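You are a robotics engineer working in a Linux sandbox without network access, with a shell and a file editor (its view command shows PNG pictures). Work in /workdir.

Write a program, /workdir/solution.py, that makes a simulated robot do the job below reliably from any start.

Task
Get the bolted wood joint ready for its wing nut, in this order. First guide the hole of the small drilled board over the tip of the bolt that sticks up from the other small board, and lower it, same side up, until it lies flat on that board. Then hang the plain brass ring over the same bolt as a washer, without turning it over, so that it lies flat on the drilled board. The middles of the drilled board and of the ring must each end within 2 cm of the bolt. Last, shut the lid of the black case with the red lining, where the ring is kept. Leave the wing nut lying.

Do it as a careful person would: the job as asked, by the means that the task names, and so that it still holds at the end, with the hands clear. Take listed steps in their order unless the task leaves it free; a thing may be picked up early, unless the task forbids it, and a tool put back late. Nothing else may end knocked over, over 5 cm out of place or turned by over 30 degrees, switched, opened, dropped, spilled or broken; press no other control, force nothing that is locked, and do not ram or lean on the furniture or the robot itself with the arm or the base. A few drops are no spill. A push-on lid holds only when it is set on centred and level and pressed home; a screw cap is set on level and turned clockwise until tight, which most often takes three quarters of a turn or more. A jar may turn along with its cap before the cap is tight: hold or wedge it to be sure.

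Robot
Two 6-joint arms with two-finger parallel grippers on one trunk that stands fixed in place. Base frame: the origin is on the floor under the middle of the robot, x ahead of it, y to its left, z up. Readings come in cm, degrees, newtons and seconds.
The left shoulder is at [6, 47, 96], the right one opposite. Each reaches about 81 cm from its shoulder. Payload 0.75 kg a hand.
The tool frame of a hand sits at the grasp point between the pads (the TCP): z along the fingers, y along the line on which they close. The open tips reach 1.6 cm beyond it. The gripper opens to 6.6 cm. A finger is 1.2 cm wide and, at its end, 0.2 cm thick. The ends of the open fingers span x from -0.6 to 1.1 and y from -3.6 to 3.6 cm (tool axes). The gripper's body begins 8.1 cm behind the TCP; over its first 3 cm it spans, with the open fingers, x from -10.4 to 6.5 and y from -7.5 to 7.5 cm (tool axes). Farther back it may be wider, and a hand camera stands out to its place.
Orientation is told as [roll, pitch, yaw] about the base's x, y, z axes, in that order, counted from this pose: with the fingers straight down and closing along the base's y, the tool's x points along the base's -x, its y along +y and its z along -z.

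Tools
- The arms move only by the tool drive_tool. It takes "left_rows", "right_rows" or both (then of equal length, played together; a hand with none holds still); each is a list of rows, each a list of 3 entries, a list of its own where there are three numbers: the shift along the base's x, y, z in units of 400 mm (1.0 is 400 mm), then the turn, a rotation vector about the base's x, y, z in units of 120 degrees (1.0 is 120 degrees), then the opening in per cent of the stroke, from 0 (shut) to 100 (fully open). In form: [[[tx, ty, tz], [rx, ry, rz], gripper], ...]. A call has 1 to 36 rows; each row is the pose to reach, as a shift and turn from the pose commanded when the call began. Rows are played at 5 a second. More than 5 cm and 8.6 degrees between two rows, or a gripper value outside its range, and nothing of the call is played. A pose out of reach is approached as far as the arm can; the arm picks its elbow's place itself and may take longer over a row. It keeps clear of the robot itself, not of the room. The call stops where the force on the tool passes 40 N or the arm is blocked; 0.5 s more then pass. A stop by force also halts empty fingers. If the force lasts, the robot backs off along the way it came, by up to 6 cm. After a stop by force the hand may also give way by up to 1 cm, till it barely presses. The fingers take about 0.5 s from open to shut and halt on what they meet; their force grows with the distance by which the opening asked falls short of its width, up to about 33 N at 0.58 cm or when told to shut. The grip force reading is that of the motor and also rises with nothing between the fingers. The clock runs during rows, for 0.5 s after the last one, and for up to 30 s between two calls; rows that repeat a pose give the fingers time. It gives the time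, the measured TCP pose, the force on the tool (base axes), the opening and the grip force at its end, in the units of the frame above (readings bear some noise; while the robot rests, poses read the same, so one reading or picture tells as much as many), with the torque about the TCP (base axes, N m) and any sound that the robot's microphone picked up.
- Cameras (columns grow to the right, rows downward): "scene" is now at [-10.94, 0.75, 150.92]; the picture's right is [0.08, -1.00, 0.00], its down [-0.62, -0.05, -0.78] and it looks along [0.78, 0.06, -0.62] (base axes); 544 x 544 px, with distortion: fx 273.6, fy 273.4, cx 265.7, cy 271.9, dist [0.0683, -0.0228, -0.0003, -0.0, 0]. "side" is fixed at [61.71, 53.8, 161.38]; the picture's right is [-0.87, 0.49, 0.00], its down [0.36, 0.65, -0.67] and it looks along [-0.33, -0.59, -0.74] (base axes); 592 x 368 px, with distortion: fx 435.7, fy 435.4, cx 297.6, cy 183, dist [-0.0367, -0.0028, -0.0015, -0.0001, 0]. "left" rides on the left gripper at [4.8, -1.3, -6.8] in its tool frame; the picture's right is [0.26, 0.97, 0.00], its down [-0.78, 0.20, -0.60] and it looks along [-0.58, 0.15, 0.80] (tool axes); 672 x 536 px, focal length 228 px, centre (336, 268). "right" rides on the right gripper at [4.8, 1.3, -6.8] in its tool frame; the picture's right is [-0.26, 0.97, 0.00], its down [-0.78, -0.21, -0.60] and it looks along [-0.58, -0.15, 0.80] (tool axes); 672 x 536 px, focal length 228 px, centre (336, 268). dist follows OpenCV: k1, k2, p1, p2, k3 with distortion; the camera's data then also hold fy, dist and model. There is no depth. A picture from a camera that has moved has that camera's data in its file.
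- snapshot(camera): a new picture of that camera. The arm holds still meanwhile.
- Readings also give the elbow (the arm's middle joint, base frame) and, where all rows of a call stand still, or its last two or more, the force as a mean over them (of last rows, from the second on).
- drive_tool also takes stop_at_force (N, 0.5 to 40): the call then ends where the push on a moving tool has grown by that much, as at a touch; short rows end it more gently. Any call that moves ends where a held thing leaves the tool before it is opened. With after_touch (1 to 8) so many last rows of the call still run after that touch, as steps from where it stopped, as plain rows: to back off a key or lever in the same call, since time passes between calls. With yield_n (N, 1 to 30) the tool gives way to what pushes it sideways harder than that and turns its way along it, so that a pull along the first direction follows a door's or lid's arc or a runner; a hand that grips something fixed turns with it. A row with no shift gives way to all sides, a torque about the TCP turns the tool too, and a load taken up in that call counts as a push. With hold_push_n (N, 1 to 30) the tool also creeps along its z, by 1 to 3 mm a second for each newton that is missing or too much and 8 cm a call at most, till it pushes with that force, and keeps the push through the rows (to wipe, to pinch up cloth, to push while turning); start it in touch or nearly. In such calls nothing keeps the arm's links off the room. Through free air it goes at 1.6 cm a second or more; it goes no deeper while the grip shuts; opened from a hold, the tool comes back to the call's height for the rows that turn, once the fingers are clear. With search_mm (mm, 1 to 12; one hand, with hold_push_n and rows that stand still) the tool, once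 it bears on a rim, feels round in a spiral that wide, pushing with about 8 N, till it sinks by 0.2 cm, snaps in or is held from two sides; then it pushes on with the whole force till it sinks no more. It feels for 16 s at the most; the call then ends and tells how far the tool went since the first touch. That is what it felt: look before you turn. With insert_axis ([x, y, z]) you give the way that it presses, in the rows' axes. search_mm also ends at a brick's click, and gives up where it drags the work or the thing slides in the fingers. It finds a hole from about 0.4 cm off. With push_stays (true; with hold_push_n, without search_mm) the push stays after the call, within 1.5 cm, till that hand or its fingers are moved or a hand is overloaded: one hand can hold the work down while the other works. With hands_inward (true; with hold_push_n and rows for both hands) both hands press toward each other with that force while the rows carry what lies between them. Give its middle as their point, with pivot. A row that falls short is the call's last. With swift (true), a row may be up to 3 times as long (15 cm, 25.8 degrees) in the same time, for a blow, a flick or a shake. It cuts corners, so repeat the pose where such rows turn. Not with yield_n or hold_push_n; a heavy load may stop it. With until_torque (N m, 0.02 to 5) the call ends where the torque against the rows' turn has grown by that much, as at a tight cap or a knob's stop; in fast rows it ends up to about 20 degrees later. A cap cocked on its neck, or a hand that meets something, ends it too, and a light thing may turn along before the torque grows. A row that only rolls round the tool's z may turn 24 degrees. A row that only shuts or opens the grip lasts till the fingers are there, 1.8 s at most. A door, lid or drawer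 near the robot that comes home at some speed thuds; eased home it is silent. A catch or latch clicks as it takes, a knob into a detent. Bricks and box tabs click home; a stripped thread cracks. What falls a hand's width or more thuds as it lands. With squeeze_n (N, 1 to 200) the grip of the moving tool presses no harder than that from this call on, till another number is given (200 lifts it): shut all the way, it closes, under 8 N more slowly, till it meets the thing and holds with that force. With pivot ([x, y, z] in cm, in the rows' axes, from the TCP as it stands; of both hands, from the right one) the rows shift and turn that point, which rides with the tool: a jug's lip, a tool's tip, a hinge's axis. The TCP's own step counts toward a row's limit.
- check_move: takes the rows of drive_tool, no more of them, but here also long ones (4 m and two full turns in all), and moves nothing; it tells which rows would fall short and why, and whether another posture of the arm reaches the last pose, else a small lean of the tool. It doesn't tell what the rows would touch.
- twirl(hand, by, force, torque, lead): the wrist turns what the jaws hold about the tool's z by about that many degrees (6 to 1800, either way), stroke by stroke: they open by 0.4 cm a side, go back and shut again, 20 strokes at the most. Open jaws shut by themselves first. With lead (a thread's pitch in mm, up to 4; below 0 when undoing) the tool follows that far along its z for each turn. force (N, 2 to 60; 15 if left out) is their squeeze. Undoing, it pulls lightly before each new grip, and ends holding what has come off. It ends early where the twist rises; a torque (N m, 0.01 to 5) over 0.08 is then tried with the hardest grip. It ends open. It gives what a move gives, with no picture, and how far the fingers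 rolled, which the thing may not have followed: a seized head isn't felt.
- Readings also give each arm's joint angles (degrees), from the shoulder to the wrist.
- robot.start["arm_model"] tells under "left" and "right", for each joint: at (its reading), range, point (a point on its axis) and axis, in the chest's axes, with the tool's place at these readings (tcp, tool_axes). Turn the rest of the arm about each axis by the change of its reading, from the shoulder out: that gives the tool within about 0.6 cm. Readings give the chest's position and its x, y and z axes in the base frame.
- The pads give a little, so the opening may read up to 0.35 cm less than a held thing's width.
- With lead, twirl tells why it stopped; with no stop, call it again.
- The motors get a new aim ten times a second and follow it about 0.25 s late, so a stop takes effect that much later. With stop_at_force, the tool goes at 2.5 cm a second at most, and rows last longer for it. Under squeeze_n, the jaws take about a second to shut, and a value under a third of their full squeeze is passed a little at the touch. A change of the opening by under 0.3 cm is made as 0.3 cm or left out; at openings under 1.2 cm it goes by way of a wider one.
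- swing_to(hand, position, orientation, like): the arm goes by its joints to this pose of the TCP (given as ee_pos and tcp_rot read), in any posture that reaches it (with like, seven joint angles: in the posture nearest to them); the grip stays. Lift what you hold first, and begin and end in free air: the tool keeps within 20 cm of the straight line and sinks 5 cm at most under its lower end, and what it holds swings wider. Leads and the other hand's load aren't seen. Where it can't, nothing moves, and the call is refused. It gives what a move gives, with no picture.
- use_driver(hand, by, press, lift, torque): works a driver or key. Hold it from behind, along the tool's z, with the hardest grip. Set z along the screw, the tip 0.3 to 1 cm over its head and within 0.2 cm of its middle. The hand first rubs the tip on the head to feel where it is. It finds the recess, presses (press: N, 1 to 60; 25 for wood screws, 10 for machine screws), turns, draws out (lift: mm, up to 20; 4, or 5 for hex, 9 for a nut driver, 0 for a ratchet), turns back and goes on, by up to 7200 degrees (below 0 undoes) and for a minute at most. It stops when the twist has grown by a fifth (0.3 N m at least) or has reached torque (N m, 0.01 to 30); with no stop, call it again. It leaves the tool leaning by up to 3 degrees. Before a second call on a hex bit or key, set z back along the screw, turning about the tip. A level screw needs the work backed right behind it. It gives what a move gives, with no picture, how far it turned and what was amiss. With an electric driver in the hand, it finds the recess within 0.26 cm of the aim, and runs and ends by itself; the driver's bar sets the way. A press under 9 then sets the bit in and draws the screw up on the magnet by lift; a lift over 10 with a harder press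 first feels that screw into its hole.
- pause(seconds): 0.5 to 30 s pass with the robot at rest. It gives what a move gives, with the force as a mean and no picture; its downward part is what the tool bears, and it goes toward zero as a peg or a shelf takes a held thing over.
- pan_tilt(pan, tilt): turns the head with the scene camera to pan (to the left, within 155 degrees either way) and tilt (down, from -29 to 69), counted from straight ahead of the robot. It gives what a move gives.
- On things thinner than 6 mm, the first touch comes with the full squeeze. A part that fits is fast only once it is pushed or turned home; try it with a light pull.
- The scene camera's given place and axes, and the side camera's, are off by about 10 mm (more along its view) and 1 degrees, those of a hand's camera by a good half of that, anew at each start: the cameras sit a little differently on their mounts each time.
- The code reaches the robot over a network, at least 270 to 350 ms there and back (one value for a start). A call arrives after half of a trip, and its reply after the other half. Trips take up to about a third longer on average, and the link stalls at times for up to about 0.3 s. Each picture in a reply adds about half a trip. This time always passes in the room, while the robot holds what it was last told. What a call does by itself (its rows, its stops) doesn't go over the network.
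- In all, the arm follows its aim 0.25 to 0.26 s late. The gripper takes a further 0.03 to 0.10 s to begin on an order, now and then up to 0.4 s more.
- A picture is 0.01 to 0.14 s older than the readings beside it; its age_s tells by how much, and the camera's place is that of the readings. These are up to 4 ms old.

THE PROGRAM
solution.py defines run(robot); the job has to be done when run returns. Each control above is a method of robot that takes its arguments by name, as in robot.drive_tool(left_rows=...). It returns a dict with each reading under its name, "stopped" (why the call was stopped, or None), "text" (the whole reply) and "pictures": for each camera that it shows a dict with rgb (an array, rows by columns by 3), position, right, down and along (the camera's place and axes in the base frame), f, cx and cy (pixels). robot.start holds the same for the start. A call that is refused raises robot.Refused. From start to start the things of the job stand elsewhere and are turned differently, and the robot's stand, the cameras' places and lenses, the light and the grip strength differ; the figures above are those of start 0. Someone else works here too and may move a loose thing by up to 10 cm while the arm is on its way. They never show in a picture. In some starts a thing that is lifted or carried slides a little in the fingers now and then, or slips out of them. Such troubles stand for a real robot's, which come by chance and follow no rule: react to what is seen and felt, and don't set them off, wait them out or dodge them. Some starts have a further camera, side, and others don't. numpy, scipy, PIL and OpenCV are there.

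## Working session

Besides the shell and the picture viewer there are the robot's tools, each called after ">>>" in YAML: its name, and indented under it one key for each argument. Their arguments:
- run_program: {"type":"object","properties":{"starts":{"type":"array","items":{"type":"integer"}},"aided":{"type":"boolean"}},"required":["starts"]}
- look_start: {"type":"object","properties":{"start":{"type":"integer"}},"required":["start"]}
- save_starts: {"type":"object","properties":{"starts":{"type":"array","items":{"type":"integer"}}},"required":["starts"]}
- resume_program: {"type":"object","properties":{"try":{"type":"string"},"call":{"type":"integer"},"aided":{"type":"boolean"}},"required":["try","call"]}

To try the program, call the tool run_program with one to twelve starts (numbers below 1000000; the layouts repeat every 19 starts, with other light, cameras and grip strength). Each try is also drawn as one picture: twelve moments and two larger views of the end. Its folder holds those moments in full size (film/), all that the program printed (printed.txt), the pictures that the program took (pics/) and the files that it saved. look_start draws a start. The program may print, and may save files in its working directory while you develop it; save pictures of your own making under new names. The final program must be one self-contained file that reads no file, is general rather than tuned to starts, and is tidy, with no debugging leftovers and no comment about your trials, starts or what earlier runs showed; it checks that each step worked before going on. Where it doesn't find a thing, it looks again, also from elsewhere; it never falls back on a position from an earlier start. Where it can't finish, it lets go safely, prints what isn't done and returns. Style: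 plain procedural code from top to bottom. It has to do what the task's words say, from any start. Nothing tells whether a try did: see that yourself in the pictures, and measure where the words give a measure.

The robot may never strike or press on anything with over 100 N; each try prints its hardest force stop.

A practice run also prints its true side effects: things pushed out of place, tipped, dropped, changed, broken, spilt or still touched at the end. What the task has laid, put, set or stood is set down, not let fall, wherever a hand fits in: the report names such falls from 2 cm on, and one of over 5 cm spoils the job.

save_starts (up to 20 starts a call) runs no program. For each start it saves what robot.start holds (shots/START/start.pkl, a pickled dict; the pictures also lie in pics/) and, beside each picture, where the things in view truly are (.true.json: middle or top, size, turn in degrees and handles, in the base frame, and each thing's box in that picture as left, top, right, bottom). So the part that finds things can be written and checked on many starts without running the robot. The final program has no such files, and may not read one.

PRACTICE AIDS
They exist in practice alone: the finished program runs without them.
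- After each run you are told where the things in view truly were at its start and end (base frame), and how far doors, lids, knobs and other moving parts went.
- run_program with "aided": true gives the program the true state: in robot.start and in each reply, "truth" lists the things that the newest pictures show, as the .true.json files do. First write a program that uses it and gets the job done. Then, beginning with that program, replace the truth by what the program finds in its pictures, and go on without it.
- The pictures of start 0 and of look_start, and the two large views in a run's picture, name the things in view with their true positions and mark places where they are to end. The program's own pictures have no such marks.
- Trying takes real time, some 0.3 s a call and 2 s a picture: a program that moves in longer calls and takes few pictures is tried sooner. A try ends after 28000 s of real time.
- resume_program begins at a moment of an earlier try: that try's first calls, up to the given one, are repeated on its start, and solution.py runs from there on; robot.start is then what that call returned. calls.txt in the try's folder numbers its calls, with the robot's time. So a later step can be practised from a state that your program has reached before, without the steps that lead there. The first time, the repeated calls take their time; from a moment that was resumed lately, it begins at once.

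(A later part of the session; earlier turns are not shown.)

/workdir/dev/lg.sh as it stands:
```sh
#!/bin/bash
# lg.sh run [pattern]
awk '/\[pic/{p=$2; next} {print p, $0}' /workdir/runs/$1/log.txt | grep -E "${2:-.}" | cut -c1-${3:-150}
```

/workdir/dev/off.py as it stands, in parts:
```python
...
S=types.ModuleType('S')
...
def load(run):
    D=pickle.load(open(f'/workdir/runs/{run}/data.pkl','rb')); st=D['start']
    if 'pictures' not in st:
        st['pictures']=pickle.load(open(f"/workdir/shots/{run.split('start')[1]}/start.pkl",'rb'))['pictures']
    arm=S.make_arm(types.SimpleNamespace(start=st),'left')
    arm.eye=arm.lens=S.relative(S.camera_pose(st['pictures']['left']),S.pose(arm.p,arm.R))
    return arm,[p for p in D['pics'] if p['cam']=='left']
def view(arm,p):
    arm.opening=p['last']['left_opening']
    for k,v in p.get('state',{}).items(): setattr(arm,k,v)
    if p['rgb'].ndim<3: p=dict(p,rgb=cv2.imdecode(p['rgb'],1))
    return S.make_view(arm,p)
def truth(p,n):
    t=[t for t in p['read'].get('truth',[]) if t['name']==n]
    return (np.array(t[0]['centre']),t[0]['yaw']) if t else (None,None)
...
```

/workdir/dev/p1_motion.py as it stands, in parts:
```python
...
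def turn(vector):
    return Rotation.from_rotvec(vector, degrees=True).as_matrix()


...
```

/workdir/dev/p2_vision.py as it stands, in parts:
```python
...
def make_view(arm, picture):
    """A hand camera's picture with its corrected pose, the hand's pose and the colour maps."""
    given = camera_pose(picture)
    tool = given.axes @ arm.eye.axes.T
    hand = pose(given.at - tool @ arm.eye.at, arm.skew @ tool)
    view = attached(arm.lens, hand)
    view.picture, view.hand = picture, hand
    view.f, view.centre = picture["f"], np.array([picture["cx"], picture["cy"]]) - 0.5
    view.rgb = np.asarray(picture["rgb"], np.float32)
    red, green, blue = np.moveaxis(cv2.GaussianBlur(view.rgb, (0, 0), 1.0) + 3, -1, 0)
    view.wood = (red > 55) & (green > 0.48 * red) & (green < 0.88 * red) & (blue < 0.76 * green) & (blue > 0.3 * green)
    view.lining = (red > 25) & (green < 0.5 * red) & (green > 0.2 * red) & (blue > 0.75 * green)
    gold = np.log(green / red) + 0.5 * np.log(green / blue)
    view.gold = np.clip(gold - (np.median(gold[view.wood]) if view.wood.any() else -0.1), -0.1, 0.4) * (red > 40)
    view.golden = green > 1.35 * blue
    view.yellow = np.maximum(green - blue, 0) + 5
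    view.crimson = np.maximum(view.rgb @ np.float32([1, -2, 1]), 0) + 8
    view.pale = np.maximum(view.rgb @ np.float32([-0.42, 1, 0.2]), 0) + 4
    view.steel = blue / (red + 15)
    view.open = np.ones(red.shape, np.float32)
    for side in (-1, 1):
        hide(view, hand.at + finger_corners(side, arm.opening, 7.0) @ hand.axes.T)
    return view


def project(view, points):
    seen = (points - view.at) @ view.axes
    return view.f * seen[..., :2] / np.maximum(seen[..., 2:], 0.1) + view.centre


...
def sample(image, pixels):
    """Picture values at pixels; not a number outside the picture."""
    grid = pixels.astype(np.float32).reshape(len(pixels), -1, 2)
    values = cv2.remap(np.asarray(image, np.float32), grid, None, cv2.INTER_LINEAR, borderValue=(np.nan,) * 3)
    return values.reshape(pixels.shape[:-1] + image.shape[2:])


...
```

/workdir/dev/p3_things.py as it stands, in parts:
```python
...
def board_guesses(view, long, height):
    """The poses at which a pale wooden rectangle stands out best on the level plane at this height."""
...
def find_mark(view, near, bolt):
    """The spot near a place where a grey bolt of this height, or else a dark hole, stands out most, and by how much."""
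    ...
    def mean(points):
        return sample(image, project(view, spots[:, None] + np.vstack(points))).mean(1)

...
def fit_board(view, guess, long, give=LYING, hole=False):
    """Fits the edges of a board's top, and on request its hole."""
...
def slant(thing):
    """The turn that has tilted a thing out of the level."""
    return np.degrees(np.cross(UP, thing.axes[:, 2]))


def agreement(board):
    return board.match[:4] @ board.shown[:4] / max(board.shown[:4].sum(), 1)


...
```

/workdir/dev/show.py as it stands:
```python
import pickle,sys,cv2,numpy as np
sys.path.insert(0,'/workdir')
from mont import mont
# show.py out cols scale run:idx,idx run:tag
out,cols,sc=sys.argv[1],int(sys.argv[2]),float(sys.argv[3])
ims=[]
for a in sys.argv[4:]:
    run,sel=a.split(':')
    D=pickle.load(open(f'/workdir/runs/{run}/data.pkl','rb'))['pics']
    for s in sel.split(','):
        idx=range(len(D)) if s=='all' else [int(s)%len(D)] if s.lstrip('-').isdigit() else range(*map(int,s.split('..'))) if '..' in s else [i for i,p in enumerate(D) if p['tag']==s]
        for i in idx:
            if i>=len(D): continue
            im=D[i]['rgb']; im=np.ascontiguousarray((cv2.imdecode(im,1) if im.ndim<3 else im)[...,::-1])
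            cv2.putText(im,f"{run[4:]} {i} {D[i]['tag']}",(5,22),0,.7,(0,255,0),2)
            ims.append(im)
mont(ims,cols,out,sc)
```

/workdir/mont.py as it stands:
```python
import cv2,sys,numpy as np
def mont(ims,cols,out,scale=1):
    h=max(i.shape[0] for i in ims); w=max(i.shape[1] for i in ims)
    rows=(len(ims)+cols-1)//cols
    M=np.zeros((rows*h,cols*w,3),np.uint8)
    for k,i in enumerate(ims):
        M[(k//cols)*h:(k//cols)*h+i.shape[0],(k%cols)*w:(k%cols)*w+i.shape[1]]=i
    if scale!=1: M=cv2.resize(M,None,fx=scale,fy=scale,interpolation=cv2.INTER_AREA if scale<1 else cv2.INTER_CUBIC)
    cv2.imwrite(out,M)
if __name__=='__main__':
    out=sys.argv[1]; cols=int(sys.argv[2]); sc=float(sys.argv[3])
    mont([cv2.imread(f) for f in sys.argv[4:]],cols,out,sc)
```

```bash
cd /workdir; dev/lg.sh 015_start36 "TROUBLE" 300; python3 dev/show.py v/a.png 3 0.7 015_start36:82..91; cat > dev/t27.py <<'E'
from off import *
arm,P=load('015_start36')
for i in (82,83,84,85,86,87,88,89,152,153,155,156):
    p=P[i]; c,yaw=truth(p,'drilled board'); v=view(arm,p)
    print(i,p['tag'],c,yaw,v.at)
    for h in (0,1.4):
        for g in S.board_guesses(v,14,arm.bench+1.9+h)[:3]:
            a=g.at.copy()
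            g.at,con=S.find_mark(v,g.at,0)
            b=S.fit_board(v,g,14,hole=True)
            t=S.fit_board(v,b,14,S.PROPPED,hole=True)
            print('   ',h,a,round(float(con),2),b.at,round(S.agreement(b),2),t.at,S.slant(t),t.match,t.shown)
E
python3 dev/t27.py
```

```text
27 TROUBLE mount_board the bolt did not show through the hole 93.6 [51.46  6.6  89.61] 4.95  {'name': 'drilled board', 'centre': [51.9, 5.8, 88.0], 'size': [5.0, 14.0, 1.9], 'yaw': -121.0, 'tilt': 1, 'foot_top_z': [87.0, 89.0]} {'name': 'brass ring', 'centre': [42.9, -10.3, 85.4], 'size': [5.5, 5.6,
29 TROUBLE check_board the drilled board is not on the bolt 108.8 [44.96 23.7  93.58] 6.54  {'name': 'drilled board', 'centre': [45.9, 23.0, 80.9], 'size': [5.0, 14.0, 1.9], 'yaw': -90.0, 'tilt': 0, 'foot_top_z': [80.0, 81.9]} {'name': 'brass ring', 'centre': [42.9, -10.3, 85.4], 'size': [5.5, 5.6, 
55 TROUBLE mount_board the bolt did not show through the hole 181.9 [51.55  6.66 89.73] 4.95  {'name': 'drilled board', 'centre': [51.9, 5.9, 87.8], 'size': [5.0, 14.0, 1.9], 'yaw': -120.0, 'tilt': 1, 'foot_top_z': [86.9, 88.8]} {'name': 'brass ring', 'centre': [42.9, -10.3, 85.4], 'size': [5.5, 5.6
57 TROUBLE check_board the drilled board is not on the bolt 196.8 [45.41 23.81 93.75] 6.51  {'name': 'drilled board', 'centre': [46.3, 23.0, 80.9], 'size': [5.0, 14.0, 1.9], 'yaw': -90.0, 'tilt': 0, 'foot_top_z': [80.0, 81.9]} {'name': 'brass ring', 'centre': [42.9, -10.3, 85.4], 'size': [5.5, 5.6, 
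80 TROUBLE mount_board the thing slipped out of the fingers 265.5 [50.59 16.39 91.44] 0.0  {'name': 'drilled board', 'centre': [49.9, 14.0, 82.2], 'size': [5.0, 14.0, 1.9], 'yaw': -115.0, 'tilt': 10, 'foot_top_z': [80.0, 84.4]} {'name': 'brass ring', 'centre': [42.9, -10.3, 85.4], 'size': [5.5, 5.6,
90 TROUBLE check_board the drilled board was not found 306.7 [30.01 16.03 99.07] 6.6  {'name': 'drilled board', 'centre': [49.9, 14.0, 82.2], 'size': [5.0, 14.0, 1.9], 'yaw': -115.0, 'tilt': 10, 'foot_top_z': [80.0, 84.4]} {'name': 'brass ring', 'centre': [42.9, -10.3, 85.4], 'size': [5.5, 5.6, 1.1]
100 TROUBLE mount_board the drilled board was not found 344.2 [29.98 15.98 98.99] 6.6  {'name': 'drilled board', 'centre': [49.9, 14.0, 82.2], 'size': [5.0, 14.0, 1.9], 'yaw': -115.0, 'tilt': 10, 'foot_top_z': [80.0, 84.4]} {'name': 'brass ring', 'centre': [42.9, -10.3, 85.4], 'size': [5.5, 5.6, 1.1
110 TROUBLE check_board the drilled board was not found 387.8 [30.08 16.03 99.11] 6.6  {'name': 'drilled board', 'centre': [49.9, 14.0, 82.2], 'size': [5.0, 14.0, 1.9], 'yaw': -115.0, 'tilt': 10, 'foot_top_z': [80.0, 84.4]} {'name': 'brass ring', 'centre': [42.9, -10.3, 85.4], 'size': [5.5, 5.6, 1.1
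120 TROUBLE mount_board the drilled board was not found 427.4 [30.1  16.12 99.1 ] 6.6  {'name': 'drilled board', 'centre': [49.9, 14.0, 82.2], 'size': [5.0, 14.0, 1.9], 'yaw': -115.0, 'tilt': 10, 'foot_top_z': [80.0, 84.4]} {'name': 'brass ring', 'centre': [42.9, -10.3, 85.4], 'size': [5.5, 5.6, 1.1
130 TROUBLE check_board the drilled board was not found 471.2 [30.01 16.16 99.16] 6.6  {'name': 'drilled board', 'centre': [49.9, 14.0, 82.2], 'size': [5.0, 14.0, 1.9], 'yaw': -115.0, 'tilt': 10, 'foot_top_z': [80.0, 84.4]} {'name': 'brass ring', 'centre': [42.9, -10.3, 85.4], 'size': [5.5, 5.6, 1.1
140 TROUBLE mount_board the drilled board was not found 506.9 [30.03 15.94 99.13] 6.6  {'name': 'drilled board', 'centre': [49.9, 14.0, 82.2], 'size': [5.0, 14.0, 1.9], 'yaw': -115.0, 'tilt': 10, 'foot_top_z': [80.0, 84.4]} {'name': 'brass ring', 'centre': [42.9, -10.3, 85.4], 'size': [5.5, 5.6, 1.1
157 TROUBLE check_board the drilled board is not on the bolt 577.8 [35.99  5.   99.84] 6.6  {'name': 'drilled board', 'centre': [49.9, 14.0, 82.2], 'size': [5.0, 14.0, 1.9], 'yaw': -115.0, 'tilt': 10, 'foot_top_z': [80.0, 84.4]} {'name': 'brass ring', 'centre': [42.9, -10.3, 85.4], 'size': [5.5, 5.6
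82 search [49.9 14.  82.2] -115.0 [ 38.5   14.88 108.83]
    0 [49.12  3.4  81.52] 0.22 [52.25  1.89 80.75] 0.4 [52.34  2.15 80.94] [12.    6.43 -0.  ] [0.5  0.58 0.33 0.67 0.25] [1. 1. 1. 1. 1.]
    0 [39.22 37.86 81.52] 0.2 [39.24 37.48 82.89] 0.6 [39.25 36.91 83.58] [ 2.85 -1.31  0.  ] [0.55 1.   0.33 0.   0.58] [0.92 0.5  0.5  0.   1.  ]
    0 [49.8  39.66 81.52] 0.46 [47.65 36.35 82.52] 0.21 [47.52 35.55 83.07] [18.74  2.35 -0.  ] [0.08 0.42 0.33 0.5  0.08] [1. 1. 1. 1. 1.]
    1.4 [45.41 28.17 82.92] 0.2 [46.42 26.27 80.72] 0.46 [45.71 25.53 83.39] [-13.88   9.86   0.  ] [0.75 0.67 0.5  1.   0.33] [1. 1. 1. 1. 1.]
    1.4 [48.5   3.62 82.92] 0.23 [52.25  2.08 81.11] 0.4 [51.48  2.87 82.55] [17.16  7.48 -0.  ] [0.33 0.5  1.   0.67 0.25] [1. 1. 1. 1. 1.]
    1.4 [49.29 38.49 82.92] 0.48 [47.54 36.15 82.79] 0.25 [47.53 35.66 82.97] [19.22  1.67 -0.  ] [0.08 0.42 0.33 0.5  0.  ] [1. 1. 1. 1. 1.]
83 search [49.9 14.  82.2] -115.0 [ 44.71  16.84 108.74]
    0 [50.46 39.51 81.52] 0.4 [49.02 37.53 80.78] 0.3 [48.85 37.17 81.29] [ 3.08 -7.19  0.  ] [0.08 0.2  0.5  1.   0.33] [1.   0.83 1.   0.5  1.  ]
    0 [50.06 13.94 81.52] 1.93 [49.48 14.3  83.43] 0.9 [49.36 14.4  82.91] [-11.15  -5.53   0.  ] [1.   0.92 1.   0.67 0.58] [1. 1. 1. 1. 1.]
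    0 [52.55  8.34 81.52] 0.57 [50.78 10.12 80.18] 0.2 [51.3   9.61 77.79] [-20.37  -0.82   0.  ] [0.25 0.42 0.   1.   0.58] [1.   1.   0.33 1.   1.  ]
    1.4 [50.   14.17 82.92] 1.83 [49.48 14.31 83.46] 0.9 [49.36 14.4  82.92] [-11.31  -5.37   0.  ] [0.92 0.92 1.   0.67 0.58] [1. 1. 1. 1. 1.]
    1.4 [50.35 38.28 82.92] 0.49 [48.21 35.99 82.99] 0.23 [47.5  34.45 84.79] [15.63  1.9  -0.  ] [0.09 0.62 0.17 0.   0.08] [0.92 0.67 1.   0.   1.  ]
    1.4 [51.58  8.23 82.92] 0.54 [50.48 10.28 80.89] 0.26 [50.8  10.36 80.85] [ 31.84 -18.76   0.  ] [0.58 0.25 0.   1.   0.58] [1. 1. 1. 1. 1.]
84 search [49.9 14.  82.2] -115.0 [ 42.63  21.01 108.69]
    0 [50.26 39.51 81.52] 0.57 [47.85 36.42 82.87] 0.31 [47.56 36.06 83.36] [  9.17 -15.64   0.  ] [0.08 0.56 0.33 1.   0.25] [1.   0.75 1.   0.17 1.  ]
    0 [50.97 13.27 81.52] 1.56 [49.53 14.35 83.27] 0.77 [49.57 14.28 82.59] [-6.73 -7.99  0.  ] [1.   1.   1.   0.67 1.  ] [1. 1. 1. 1. 1.]
    0 [49.8  13.93 81.52] 1.56 [49.54 14.34 83.31] 0.77 [49.57 14.28 82.59] [-6.86 -7.92  0.  ] [1.   1.   1.   0.67 1.  ] [1. 1. 1. 1. 1.]
    1.4 [49.74 14.13 82.92] 1.55 [49.52 14.35 83.36] 0.81 [49.57 14.28 82.59] [-6.71 -8.06  0.  ] [1.   1.   1.   0.67 1.  ] [1. 1. 1. 1. 1.]
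    1.4 [49.99 38.63 82.92] 0.6 [47.76 36.36 83.11] 0.31 [47.76 36.32 83.18] [ 0.06  0.94 -0.  ] [0.08 0.2  0.5  1.   0.5 ] [1.   0.83 1.   0.17 1.  ]
    1.4 [50.68  6.57 82.92] 0.33 [52.22  6.37 83.77] 0.4 [52.44  6.07 83.33] [-10.09  -6.68   0.  ] [0.25 0.33 0.83 0.33 0.5 ] [1. 1. 1. 1. 1.]
85 search [49.9 14.  82.2] -115.0 [ 36.43  27.15 108.84]
    0 [49.85 40.14 81.52] 0.59 [47.61 37.78 81.04] 0.27 [47.42 37.27 82.16] [ 8.48  5.72 -0.  ] [0.08 0.17 0.33 0.33 0.33] [1. 1. 1. 1. 1.]
    0 [39.01 50.09 81.52] 0.16 [40.24 51.14 82.28] 0.55 [40.19 50.64 82.46] [-4.07 -0.68  0.  ] [0.82 0.73 0.17 0.   0.33] [0.92 0.92 1.   0.   1.  ]
    0 [45.96 30.07 81.52] 0.18 [45.8  28.14 82.67] 0.4 [46.32 28.33 81.26] [-17.21  -4.47   0.  ] [0.75 0.75 0.67 0.17 0.42] [1. 1. 1. 1. 1.]
    1.4 [45.35 29.16 82.92] 0.19 [46.04 26.45 82.03] 0.52 [45.68 27.01 83.21] [-20.44   6.22   0.  ] [0.67 0.75 0.5  1.   0.33] [1. 1. 1. 1. 1.]
    1.4 [49.31 39.36 82.92] 0.63 [46.79 36.74 83.63] 0.38 [46.78 36.7  83.71] [-0.43 -0.78  0.  ] [0.08 0.25 0.33 0.67 0.42] [1. 1. 1. 1. 1.]
    1.4 [45.48 25.67 82.92] 0.19 [46.04 26.46 82.04] 0.52 [45.68 27.01 83.21] [-20.46   6.2    0.  ] [0.75 0.75 0.5  1.   0.33] [1. 1. 1. 1. 1.]
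86 search [49.9 14.  82.2] -115.0 [ 36.59   5.95 108.63]
    0 [45.89 25.01 81.52] 0.21 [46.1  27.57 81.6 ] 0.29 [45.89 27.66 81.81] [-1.94 -6.14  0.  ] [0.67 0.67 0.33 0.17 0.25] [1. 1. 1. 1. 1.]
    0 [48.74  3.68 81.52] 0.23 [50.99  5.59 80.61] 0.71 [50.88  5.63 80.86] [ 3.38  0.72 -0.  ] [1.   0.92 1.   0.   0.33] [1. 1. 1. 1. 1.]
    0 [50.48  5.82 81.52] 0.56 [50.16  5.98 84.62] 0.44 [49.64  6.23 85.36] [-8.26 -3.53  0.  ] [0.17 0.75 0.67 0.83 0.58] [1. 1. 1. 1. 1.]
    1.4 [48.19 -0.67 82.92] 0.29 [48.44 -0.84 82.6 ] 0.6 [47.95 -0.89 82.57] [11.11 -6.89  0.  ] [0.08 0.83 1.   1.   0.25] [1. 1. 1. 1. 1.]
    1.4 [45.22 27.22 82.92] 0.21 [45.37 25.73 83.38] 0.52 [45.34 25.64 83.52] [ 0.68  1.75 -0.  ] [0.67 0.75 0.5  0.17 0.25] [1. 1. 1. 1. 1.]
    1.4 [48.06  3.37 82.92] 0.24 [49.96  6.19 84.02] 0.56 [49.64  6.38 84.24] [ 8.59 10.86 -0.  ] [1.   0.67 1.   0.67 0.33] [1. 1. 1. 1. 1.]
87 search [49.9 14.  82.2] -115.0 [ 48.57  26.89 108.79]
    0 [65.86 14.56 81.52] 0.07 [64.8  15.78 83.14] 0.62 [64.51 16.43 83.65] [-4.25  0.66  0.  ] [0.67 1.   1.   0.   0.25] [1. 1. 1. 1. 1.]
    0 [55.37 49.75 81.52] 0.17 [55.2  52.02 79.38] 0.21 [55.47 52.65 78.6 ] [ 1.22  2.51 -0.  ] [0.25 0.42 0.33 0.   0.17] [1.  1.  1.  0.5 1. ]
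    0 [55.54 54.5  81.52] 0.1 [57.74 51.89 82.24] 0.55 [57.75 51.87 82.24] [-1.57 -2.85  0.  ] [0.8  0.89 0.17 0.   0.5 ] [0.83 0.75 1.   0.   1.  ]
    1.4 [64.81 16.   82.92] 0.07 [64.54 16.11 83.63] 0.62 [64.48 16.45 83.69] [-4.11  0.71  0.  ] [0.67 1.   1.   0.   0.25] [1. 1. 1. 1. 1.]
    1.4 [60.5  22.98 82.92] 0.11 [57.75 24.74 83.32] 0.38 [57.8  24.6  82.73] [ 6.47 -8.14  0.  ] [0.25 0.33 0.33 0.83 0.42] [1. 1. 1. 1. 1.]
    1.4 [71.58 19.13 82.92] 0.08 [70.28 20.24 84.43] 0.64 [70.21 20.23 84.38] [ 1.9  -9.84  0.  ] [1.   0.58 0.67 0.75 0.25] [0.58 1.   1.   0.67 1.  ]
88 search [49.9 14.  82.2] -115.0 [ 46.71   6.95 108.74]
    0 [49.83  3.17 81.52] 0.4 [52.97  1.71 79.72] 0.38 [52.97  1.58 80.04] [10.01  4.07 -0.  ] [0.33 0.5  0.5  0.33 0.  ] [1. 1. 1. 1. 1.]
    0 [50.82  5.52 81.52] 0.47 [51.52  6.26 82.52] 0.46 [51.17  6.21 84.01] [ 6.98 17.76 -0.  ] [1.   0.75 1.   0.67 0.67] [1. 1. 1. 1. 1.]
    0 [56.39 23.06 81.52] 0.13 [56.74 22.82 81.55] 0.48 [56.74 22.9  81.51] [ 7.07  2.59 -0.  ] [0.42 0.25 0.33 0.5  0.58] [1. 1. 1. 1. 1.]
    1.4 [49.1   3.18 82.92] 0.38 [51.09  0.71 82.5 ] 0.23 [51.28  0.57 80.9 ] [10.77 -1.92  0.  ] [0.2  0.33 0.   0.   0.33] [0.83 1.   0.   1.   1.  ]
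    1.4 [51.19  6.29 82.92] 0.48 [51.23  5.98 83.7 ] 0.62 [51.17  6.21 84.01] [ 6.96 17.73 -0.  ] [1.   0.75 1.   0.67 0.67] [1. 1. 1. 1. 1.]
    1.4 [49.72 -0.6  82.92] 0.46 [49.51 -0.41 84.04] 0.69 [49.62 -0.44 84.31] [ 9.14  3.61 -0.  ] [0.17 0.8  1.   1.   0.33] [1.   0.83 1.   1.   1.  ]
89 search [49.9 14.  82.2] -115.0 [ 30.68  16.92 107.77]
    0 [44.94 29.97 81.52] 0.17 [44.32 28.66 83.09] 0.6 [43.82 28.31 84.09] [-4.46  7.29  0.  ] [0.58 0.58 0.33 0.83 0.42] [1. 1. 1. 1. 1.]
    0 [48.64  3.94 81.52] 0.2 [50.33  2.19 81.95] 0.19 [49.35  3.38 83.64] [ 5.15 12.37 -0.  ] [0.17 0.42 0.   0.83 0.25] [1. 1. 1. 1. 1.]
    0 [45.08 25.97 81.52] 0.2 [45.58 26.57 80.88] 0.42 [44.09 25.9  83.79] [-14.8    7.23   0.  ] [0.67 0.75 0.67 1.   0.33] [1. 1. 1. 1. 1.]
    1.4 [44.11 28.53 82.92] 0.21 [45.17 26.52 81.55] 0.42 [44.09 25.94 83.78] [-15.04   7.3    0.  ] [0.67 0.58 0.5  1.   0.25] [1. 1. 1. 1. 1.]
    1.4 [44.25 24.78 82.92] 0.2 [44.52 25.23 82.79] 0.48 [43.68 25.21 84.51] [-12.57   8.15   0.  ] [0.75 0.58 0.   1.   0.08] [1. 1. 1. 1. 1.]
    1.4 [47.33  1.05 82.92] 0.25 [45.05 -1.87 82.69] 0.19 [44.88 -1.51 83.16] [-7.83  1.84  0.  ] [0.17 0.   0.33 1.   0.25] [1. 1. 1. 1. 1.]
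152 search [49.9 14.  82.2] -115.0 [ 38.44  14.94 107.86]
    0 [49.05  3.35 81.52] 0.21 [52.66  1.95 80.37] 0.33 [52.26  2.27 81.13] [12.68  6.68 -0.  ] [0.33 0.42 0.67 0.83 0.25] [1. 1. 1. 1. 1.]
    0 [45.86 29.31 81.52] 0.19 [45.9  29.   81.96] 0.54 [45.41 28.18 83.76] [-6.2   7.71  0.  ] [0.58 0.75 0.33 0.83 0.42] [1. 1. 1. 1. 1.]
    0 [39.05 38.08 81.52] 0.19 [39.17 37.86 82.56] 0.66 [39.16 37.47 82.92] [-2.44 -3.8   0.  ] [0.64 1.   0.2  0.   0.58] [0.92 0.67 0.83 0.   1.  ]
    1.4 [45.28 28.13 82.92] 0.2 [45.62 26.1  82.94] 0.48 [45.63 26.18 82.91] [ 3.69  0.85 -0.  ] [0.58 0.75 0.5  0.33 0.08] [1. 1. 1. 1. 1.]
    1.4 [48.54  0.61 82.92] 0.3 [50.48 -1.36 80.5 ] 0.65 [50.5  -1.57 80.39] [ 5.65 -0.09  0.  ] [0.83 0.08 1.   1.   0.42] [1. 1. 1. 1. 1.]
    1.4 [45.41 24.38 82.92] 0.2 [45.63 26.12 82.92] 0.46 [45.63 26.18 82.91] [ 3.65  0.86 -0.  ] [0.58 0.75 0.5  0.33 0.08] [1. 1. 1. 1. 1.]
153 search [49.9 14.  82.2] -115.0 [ 44.65  17.02 108.14]
    0 [50.02 14.24 81.52] 1.98 [49.53 14.3  83.23] 0.85 [49.44 14.34 82.52] [ -5.67 -10.03   0.  ] [1.   1.   1.   0.33 0.75] [1. 1. 1. 1. 1.]
    0 [50.35 39.43 81.52] 0.47 [48.03 36.05 82.9 ] 0.29 [47.09 34.4  84.95] [  7.55 -21.29   0.  ] [0.08 0.56 0.33 0.   0.25] [1.   0.75 1.   0.   1.  ]
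    0 [52.39  8.41 81.52] 0.63 [50.48 10.21 80.46] 0.27 [51.37  9.43 77.34] [-15.32   0.7    0.  ] [0.25 0.36 0.   1.   0.42] [1.   0.92 0.67 1.   1.  ]
    1.4 [50.1  14.13 82.92] 1.97 [49.63 14.25 83.06] 0.81 [49.43 14.34 82.54] [-6.01 -9.83  0.  ] [1.   1.   1.   0.17 0.75] [1. 1. 1. 1. 1.]
    1.4 [50.21 38.16 82.92] 0.5 [48.48 36.02 82.83] 0.16 [48.08 36.2  82.69] [ 2.21 -0.68  0.  ] [0.08 0.22 0.33 1.   0.33] [1.   0.75 1.   0.17 1.  ]
    1.4 [52.16 13.21 82.92] 1.27 [49.48 14.32 83.35] 0.83 [49.44 14.34 82.51] [ -6.01 -10.01   0.  ] [1.   1.   1.   0.33 0.75] [1. 1. 1. 1. 1.]
155 search [49.9 14.  82.2] -115.0 [ 36.69  26.95 107.77]
    0 [49.85 40.06 81.52] 0.6 [47.57 37.15 82.45] 0.21 [47.13 36.42 83.87] [ 8.42  8.48 -0.  ] [0.08 0.25 0.5  0.5  0.17] [1. 1. 1. 1. 1.]
    0 [46.04 29.86 81.52] 0.17 [45.9  28.67 82.2 ] 0.46 [45.56 28.97 82.96] [ 8.4   1.37 -0.  ] [0.75 0.75 0.33 0.5  0.17] [1. 1. 1. 1. 1.]
    0 [46.18 25.86 81.52] 0.19 [46.85 26.51 80.15] 0.5 [47.07 26.58 80.24] [-11.52   8.84   0.  ] [0.67 0.58 0.5  1.   0.25] [1. 1. 1. 1. 1.]
    1.4 [45.44 29.18 82.92] 0.19 [46.04 26.76 82.24] 0.38 [46.22 27.01 81.75] [-19.28  -3.04   0.  ] [0.67 0.67 0.5  0.67 0.33] [1. 1. 1. 1. 1.]
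    1.4 [49.13 39.54 82.92] 0.58 [47.51 37.09 82.65] 0.21 [46.86 36.04 84.61] [10.79 11.05 -0.  ] [0.08 0.25 0.5  0.5  0.08] [1. 1. 1. 1. 1.]
    1.4 [45.57 25.68 82.92] 0.19 [46.65 26.64 80.68] 0.46 [46.88 26.67 80.21] [-11.59  -6.68   0.  ] [0.67 0.42 0.5  0.33 0.33] [1. 1. 1. 1. 1.]
156 search [49.9 14.  82.2] -115.0 [ 36.54   5.98 108.55]
    0 [48.93  3.56 81.52] 0.27 [50.01  6.18 83.84] 0.67 [49.6   6.42 84.39] [ 8.91 10.95 -0.  ] [0.75 0.75 1.   0.83 0.5 ] [1. 1. 1. 1. 1.]
    0 [45.88 25.02 81.52] 0.2 [46.66 26.87 80.14] 0.5 [45.38 24.47 83.72] [-10.99   9.06   0.  ] [0.5  0.58 0.33 1.   0.25] [1. 1. 1. 1. 1.]
    0 [50.46  5.84 81.52] 0.54 [50.35  6.04 83.56] 0.35 [50.29  5.97 83.52] [ 1.62 -0.39  0.  ] [0.08 0.33 0.5  0.67 0.58] [1. 1. 1. 1. 1.]
    1.4 [48.18 -0.65 82.92] 0.28 [50.18 -1.55 80.28] 0.62 [50.84 -2.43 78.58] [14.46 -6.43  0.  ] [0.17 0.92 1.   1.   0.33] [1. 1. 1. 1. 1.]
    1.4 [45.2  27.23 82.92] 0.21 [45.52 24.33 83.06] 0.52 [44.94 23.08 84.93] [-9.39  9.94  0.  ] [0.67 0.58 0.17 1.   0.17] [1. 1. 1. 1. 1.]
    1.4 [48.19  3.59 82.92] 0.28 [49.59  6.45 83.88] 0.71 [49.65  6.36 83.59] [ 5.21 -1.41  0.  ] [0.75 0.75 1.   0.33 0.42] [1. 1. 1. 1. 1.]
```

View /workdir/v/a.png

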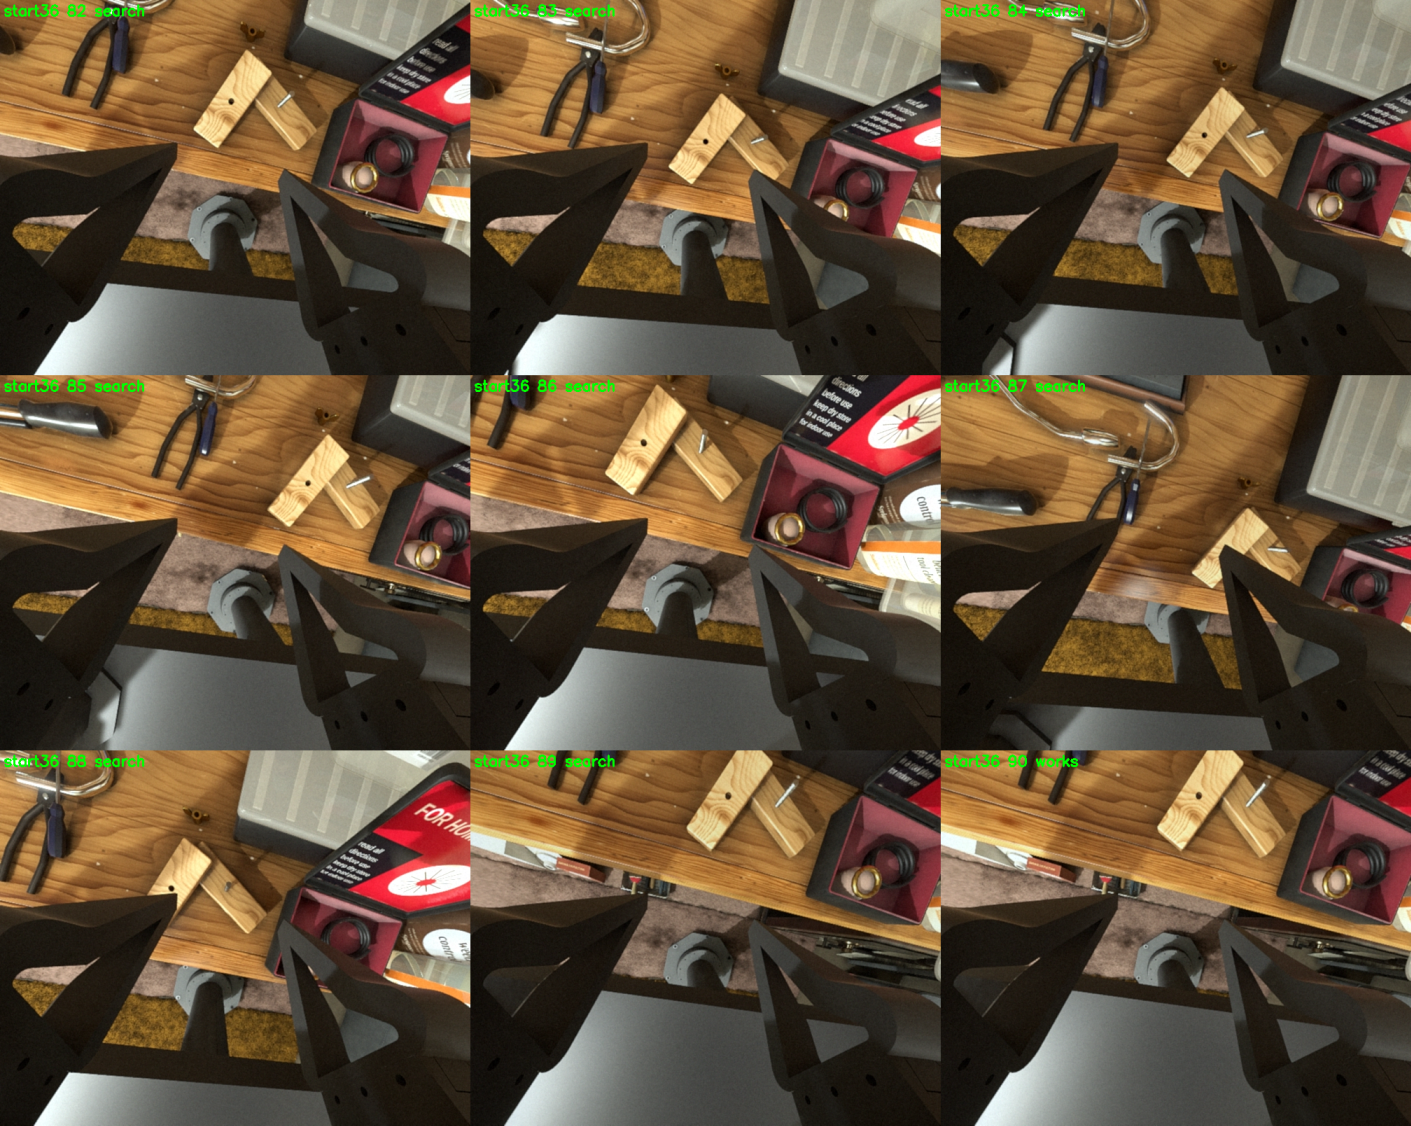

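```bash
cd /workdir; cat > dev/t28.py <<'E'
from off import *
arm,P=load('015_start36')
ims=[]
for i in (82,83,85,86,89):
    p=P[i]; c,yaw=truth(p,'drilled board'); v=view(arm,p)
    pts=c+[0,0,.9]+np.mgrid[-2:2.1:.5,-6:6.1:.5,0:1].reshape(3,-1).T@S.turn(S.UP*yaw).T
    px=S.project(v,pts); rgb=S.sample(cv2.GaussianBlur(v.rgb,(0,0),1),px)
    print(i,np.percentile(rgb,[10,50,90],axis=0).ravel(),np.percentile(rgb[:,1]/rgb[:,0],[10,50,90]),np.percentile(rgb[:,2]/rgb[:,1],[10,50,90]),S.sample(v.wood,px).mean())
# whole corpus: share of the board's top that is in the wood mask
for run in sorted(glob.glob('/workdir/runs/01[345]_*')):
    run=run.split('/')[-1]
    arm,P=load(run); o=[]
    for p in [p for p in P if p['tag']=='close_in'][:4]:
        c,yaw=truth(p,'drilled board')
        if c is None: continue
        v=view(arm,p)
        pts=c+[0,0,.9]+np.mgrid[-1.5:1.6:.5,-5:5.1:.5,0:1].reshape(3,-1).T@S.turn(S.UP*yaw).T
        px=S.project(v,pts); rgb=S.sample(cv2.GaussianBlur(v.rgb,(0,0),1),px); k=S.sample(v.open,px)>.5
        rgb=rgb[k]
        o.append([np.median(rgb[:,0]),np.percentile(rgb[:,1]/rgb[:,0],90),np.percentile(rgb[:,2]/rgb[:,1],90),S.sample(v.wood,px)[k].mean()])
    o=np.array(o); print(run,o[:,0].max().round(),o[:,1].max().round(2),o[:,2].max().round(2),o[:,3].min().round(2))
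E
python3 dev/t28.py
```

```text
82 [222.94 174.43 107.17 244.12 208.39 139.25 250.49 222.83 154.24] [0.79 0.86 0.89] [0.61 0.67 0.69] 0.7793576
83 [223.44 178.85 110.16 242.44 200.17 129.75 250.97 218.36 149.87] [0.79 0.83 0.87] [0.61 0.65 0.69] 0.9195964
85 [230.28 180.55 110.27 250.87 215.98 143.68 254.2  228.49 158.63] [0.79 0.86 0.9 ] [0.6  0.67 0.69] 0.71736544
86 [206.13 157.9   93.07 249.68 210.71 138.46 254.21 237.17 165.51] [0.77 0.85 0.93] [0.58 0.66 0.7 ] 0.6543967
89 [nan nan nan nan nan nan nan nan nan] [nan nan nan] [nan nan nan] nan
013_start10 193.0 0.76 0.64 0.99
013_start11 134.0 0.73 0.58 0.99Traceback (most recent call last):
  File "/workdir/dev/t28.py", line 21, in <module>
    o=np.array(o); print(run,o[:,0].max().round(),o[:,1].max().round(2),o[:,2].max().round(2),o[:,3].min().round(2))
                             ~^^^^^
IndexError: too many indices for array: array is 1-dimensional, but 2 were indexed
```

```bash
cd /workdir; python3 - <<'E'
import sys; sys.path.insert(0,'dev'); from ed import *
sub(P2,"view.wood = (red > 55) & (green > 0.48 * red) & (green < 0.88 * red) & (blue < 0.76 * green) & (blue > 0.3 * green)",
"orange = (green > 0.48 * red) & ((green < 0.88 * red) | (red > 235))\n    view.wood = (red > 55) & orange & (blue < 0.76 * green) & (blue > 0.3 * green)")
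sub('dev/t28.py',"    o=np.array(o);","    if not o: continue\n    o=np.array(o);")
E
python3 dev/t28.py; sed -i 's/for h in (0,1.4):/for h in (1.4,):/; s/\[:3\]:/[:1]:/' dev/t27.py; python3 dev/t27.py
```

```text
82 [222.94 174.43 107.17 244.12 208.39 139.25 250.49 222.83 154.24] [0.79 0.86 0.89] [0.61 0.67 0.69] 0.9932639
83 [223.44 178.85 110.16 242.44 200.17 129.75 250.97 218.36 149.87] [0.79 0.83 0.87] [0.61 0.65 0.69] 0.9955556
85 [230.28 180.55 110.27 250.87 215.98 143.68 254.2  228.49 158.63] [0.79 0.86 0.9 ] [0.6  0.67 0.69] 0.99498266
86 [206.13 157.9   93.07 249.68 210.71 138.46 254.21 237.17 165.51] [0.77 0.85 0.93] [0.58 0.66 0.7 ] 0.9957205
89 [nan nan nan nan nan nan nan nan nan] [nan nan nan] [nan nan nan] nan
013_start10 193.0 0.76 0.64 0.99
013_start11 134.0 0.73 0.58 0.99
013_start13 254.0 1.0 1.0 0.59
013_start14 156.0 0.75 0.56 0.97
013_start16 169.0 0.7 0.57 0.92
013_start18 191.0 0.72 0.58 0.99
013_start2 189.0 0.7 0.59 0.98
013_start3 187.0 0.78 0.64 0.99
013_start4 157.0 0.71 0.58 0.95
013_start5 198.0 0.72 0.6 0.99
013_start6 218.0 0.75 0.6 0.99
014_start12 219.0 0.72 0.56 0.99
014_start13 224.0 0.75 0.6 0.99
014_start16 195.0 0.71 0.57 0.98
014_start19 152.0 0.73 0.65 0.93
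014_start20 183.0 0.73 0.59 0.99
014_start26 137.0 0.7 0.56 0.98
014_start27 215.0 0.73 0.6 0.99
014_start28 153.0 0.75 0.6 0.99
014_start33 160.0 0.75 0.58 0.97
014_start34 159.0 0.7 0.58 0.99
014_start36 158.0 0.76 0.6 0.97
014_start52 161.0 0.71 0.58 0.98
015_start13 224.0 0.75 0.6 0.99
015_start21 159.0 0.7 0.57 0.98
015_start22 202.0 0.74 0.62 0.99
015_start23 157.0 0.7 0.59 0.96
015_start24 208.0 0.69 0.57 0.99
015_start25 186.0 0.77 0.64 0.98
015_start27 212.0 0.73 0.6 0.99
015_start28 156.0 0.75 0.6 0.99
015_start29 248.0 0.8 0.61 0.99
015_start30 136.0 0.7 0.57 0.97
015_start34 159.0 0.69 0.58 0.99
015_start36 159.0 0.76 0.6 0.97
82 search [49.9 14.  82.2] -115.0 [ 38.5   14.88 108.83]
    1.4 [49.47 14.35 82.92] 1.45 [49.1  14.46 83.28] 0.9 [49.22 14.5  82.54] [-5.23 -7.47  0.  ] [1.   1.   1.   1.   0.83] [1. 1. 1. 1. 1.]
83 search [49.9 14.  82.2] -115.0 [ 44.71  16.84 108.74]
    1.4 [49.77 14.27 82.92] 1.81 [49.65 14.22 83.07] 0.94 [49.44 14.33 82.6 ] [-6.   -9.87  0.  ] [1.   1.   1.   1.   0.75] [1. 1. 1. 1. 1.]
84 search [49.9 14.  82.2] -115.0 [ 42.63  21.01 108.69]
    1.4 [49.87 14.24 82.92] 1.53 [49.51 14.36 83.48] 0.81 [49.52 14.3  82.66] [-5.3  -8.48  0.  ] [1.   1.   1.   0.67 0.92] [1. 1. 1. 1. 1.]
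85 search [49.9 14.  82.2] -115.0 [ 36.43  27.15 108.84]
    1.4 [50.6  13.77 82.92] 1.27 [48.78 14.94 84.41] 0.65 [49.42 14.33 82.81] [ -4.35 -10.     0.  ] [1.   1.   1.   1.   0.67] [1. 1. 1. 1. 1.]
86 search [49.9 14.  82.2] -115.0 [ 36.59   5.95 108.63]
    1.4 [49.35 14.36 82.92] 1.31 [49.18 14.43 82.92] 0.71 [49.22 14.61 82.44] [-5.25 -7.65  0.  ] [1.   1.   1.   0.83 0.67] [1. 1. 1. 1. 1.]
87 search [49.9 14.  82.2] -115.0 [ 48.57  26.89 108.79]
    1.4 [50.43 14.   82.92] 0.32 [51.66 16.65 83.42] 0.4 [51.61 16.7  83.44] [-9.08  6.52  0.  ] [0.42 0.29 0.5  0.33 0.5 ] [1.   0.58 1.   1.   1.  ]
88 search [49.9 14.  82.2] -115.0 [ 46.71   6.95 108.74]
    1.4 [51.19  6.29 82.92] 0.48 [51.27  6.19 84.54] 0.56 [51.16  6.22 84.03] [ 6.71 17.72 -0.  ] [1.   0.92 1.   0.67 0.67] [1. 1. 1. 1. 1.]
89 search [49.9 14.  82.2] -115.0 [ 30.68  16.92 107.77]
    1.4 [44.11 28.53 82.92] 0.21 [45.17 26.52 81.55] 0.42 [44.09 25.94 83.78] [-15.04   7.3    0.  ] [0.67 0.58 0.5  1.   0.25] [1. 1. 1. 1. 1.]
152 search [49.9 14.  82.2] -115.0 [ 38.44  14.94 107.86]
    1.4 [49.48 14.37 82.92] 1.22 [49.08 14.48 83.38] 0.88 [49.22 14.5  82.58] [-5.27 -7.62  0.  ] [1.   1.   1.   1.   0.83] [1. 1. 1. 1. 1.]
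153 search [49.9 14.  82.2] -115.0 [ 44.65  17.02 108.14]
    1.4 [50.1  14.13 82.92] 1.97 [49.6  14.26 83.09] 0.81 [49.43 14.34 82.54] [-5.75 -9.85  0.  ] [1.   1.   1.   0.5  0.75] [1. 1. 1. 1. 1.]
155 search [49.9 14.  82.2] -115.0 [ 36.69  26.95 107.77]
    1.4 [50.63 13.79 82.92] 1.23 [49.08 14.7  83.58] 0.54 [49.46 14.37 82.8 ] [-4.87 -9.88  0.  ] [1.   1.   1.   0.83 0.58] [1. 1. 1. 1. 1.]
156 search [49.9 14.  82.2] -115.0 [ 36.54   5.98 108.55]
    1.4 [49.33 14.38 82.92] 1.4 [49.22 14.43 82.88] 0.73 [49.24 14.61 82.45] [-5.15 -7.54  0.  ] [1.   1.   1.   0.83 0.67] [1. 1. 1. 1. 1.]
```

```bash
cd /workdir; dev/lg.sh 013_start13 "TROUBLE|close" 200 | head -20; python3 dev/show.py v/a.png 4 0.5 013_start13:0..12 015_start36:1,4,28,29
```

```text
4   close 11 [46.55  9.87 81.45] [-0.54  0.12] [0.22 0.28 0.72]
5 TROUBLE the hand could not close in 30.2 [46.08 10.27 86.47] 6.59 
8   close 11 [46.57  9.9  81.44] [-0.87  0.34] [0.28 0.1  0.26]
9 TROUBLE the hand could not close in 41.9 [46.17 10.24 86.32] 6.59 
12   close 11 [46.53  9.9  81.48] [-0.83  0.46] [ 0.05 -0.06  0.34]
13   close 5 [46.5   9.96 81.61] [-0.9   0.12] [ 0.18 -0.11  0.1 ]
14 TROUBLE the hand could not close in 57.6 [46.06 10.25 83.75] 6.59 
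17   close 11 [46.54  9.89 81.45] [-0.91  0.25] [ 0.09 -0.24  0.51]
18   close 5 [46.45  9.95 81.61] [-1.25  0.07] [ 0.02 -0.13  0.09]
19 TROUBLE the hand could not close in 71.8 [46.06 10.02 83.82] 6.59 
23 TROUBLE the hand could not close in 88.9 [46.29  9.63 92.62] 6.59 
```

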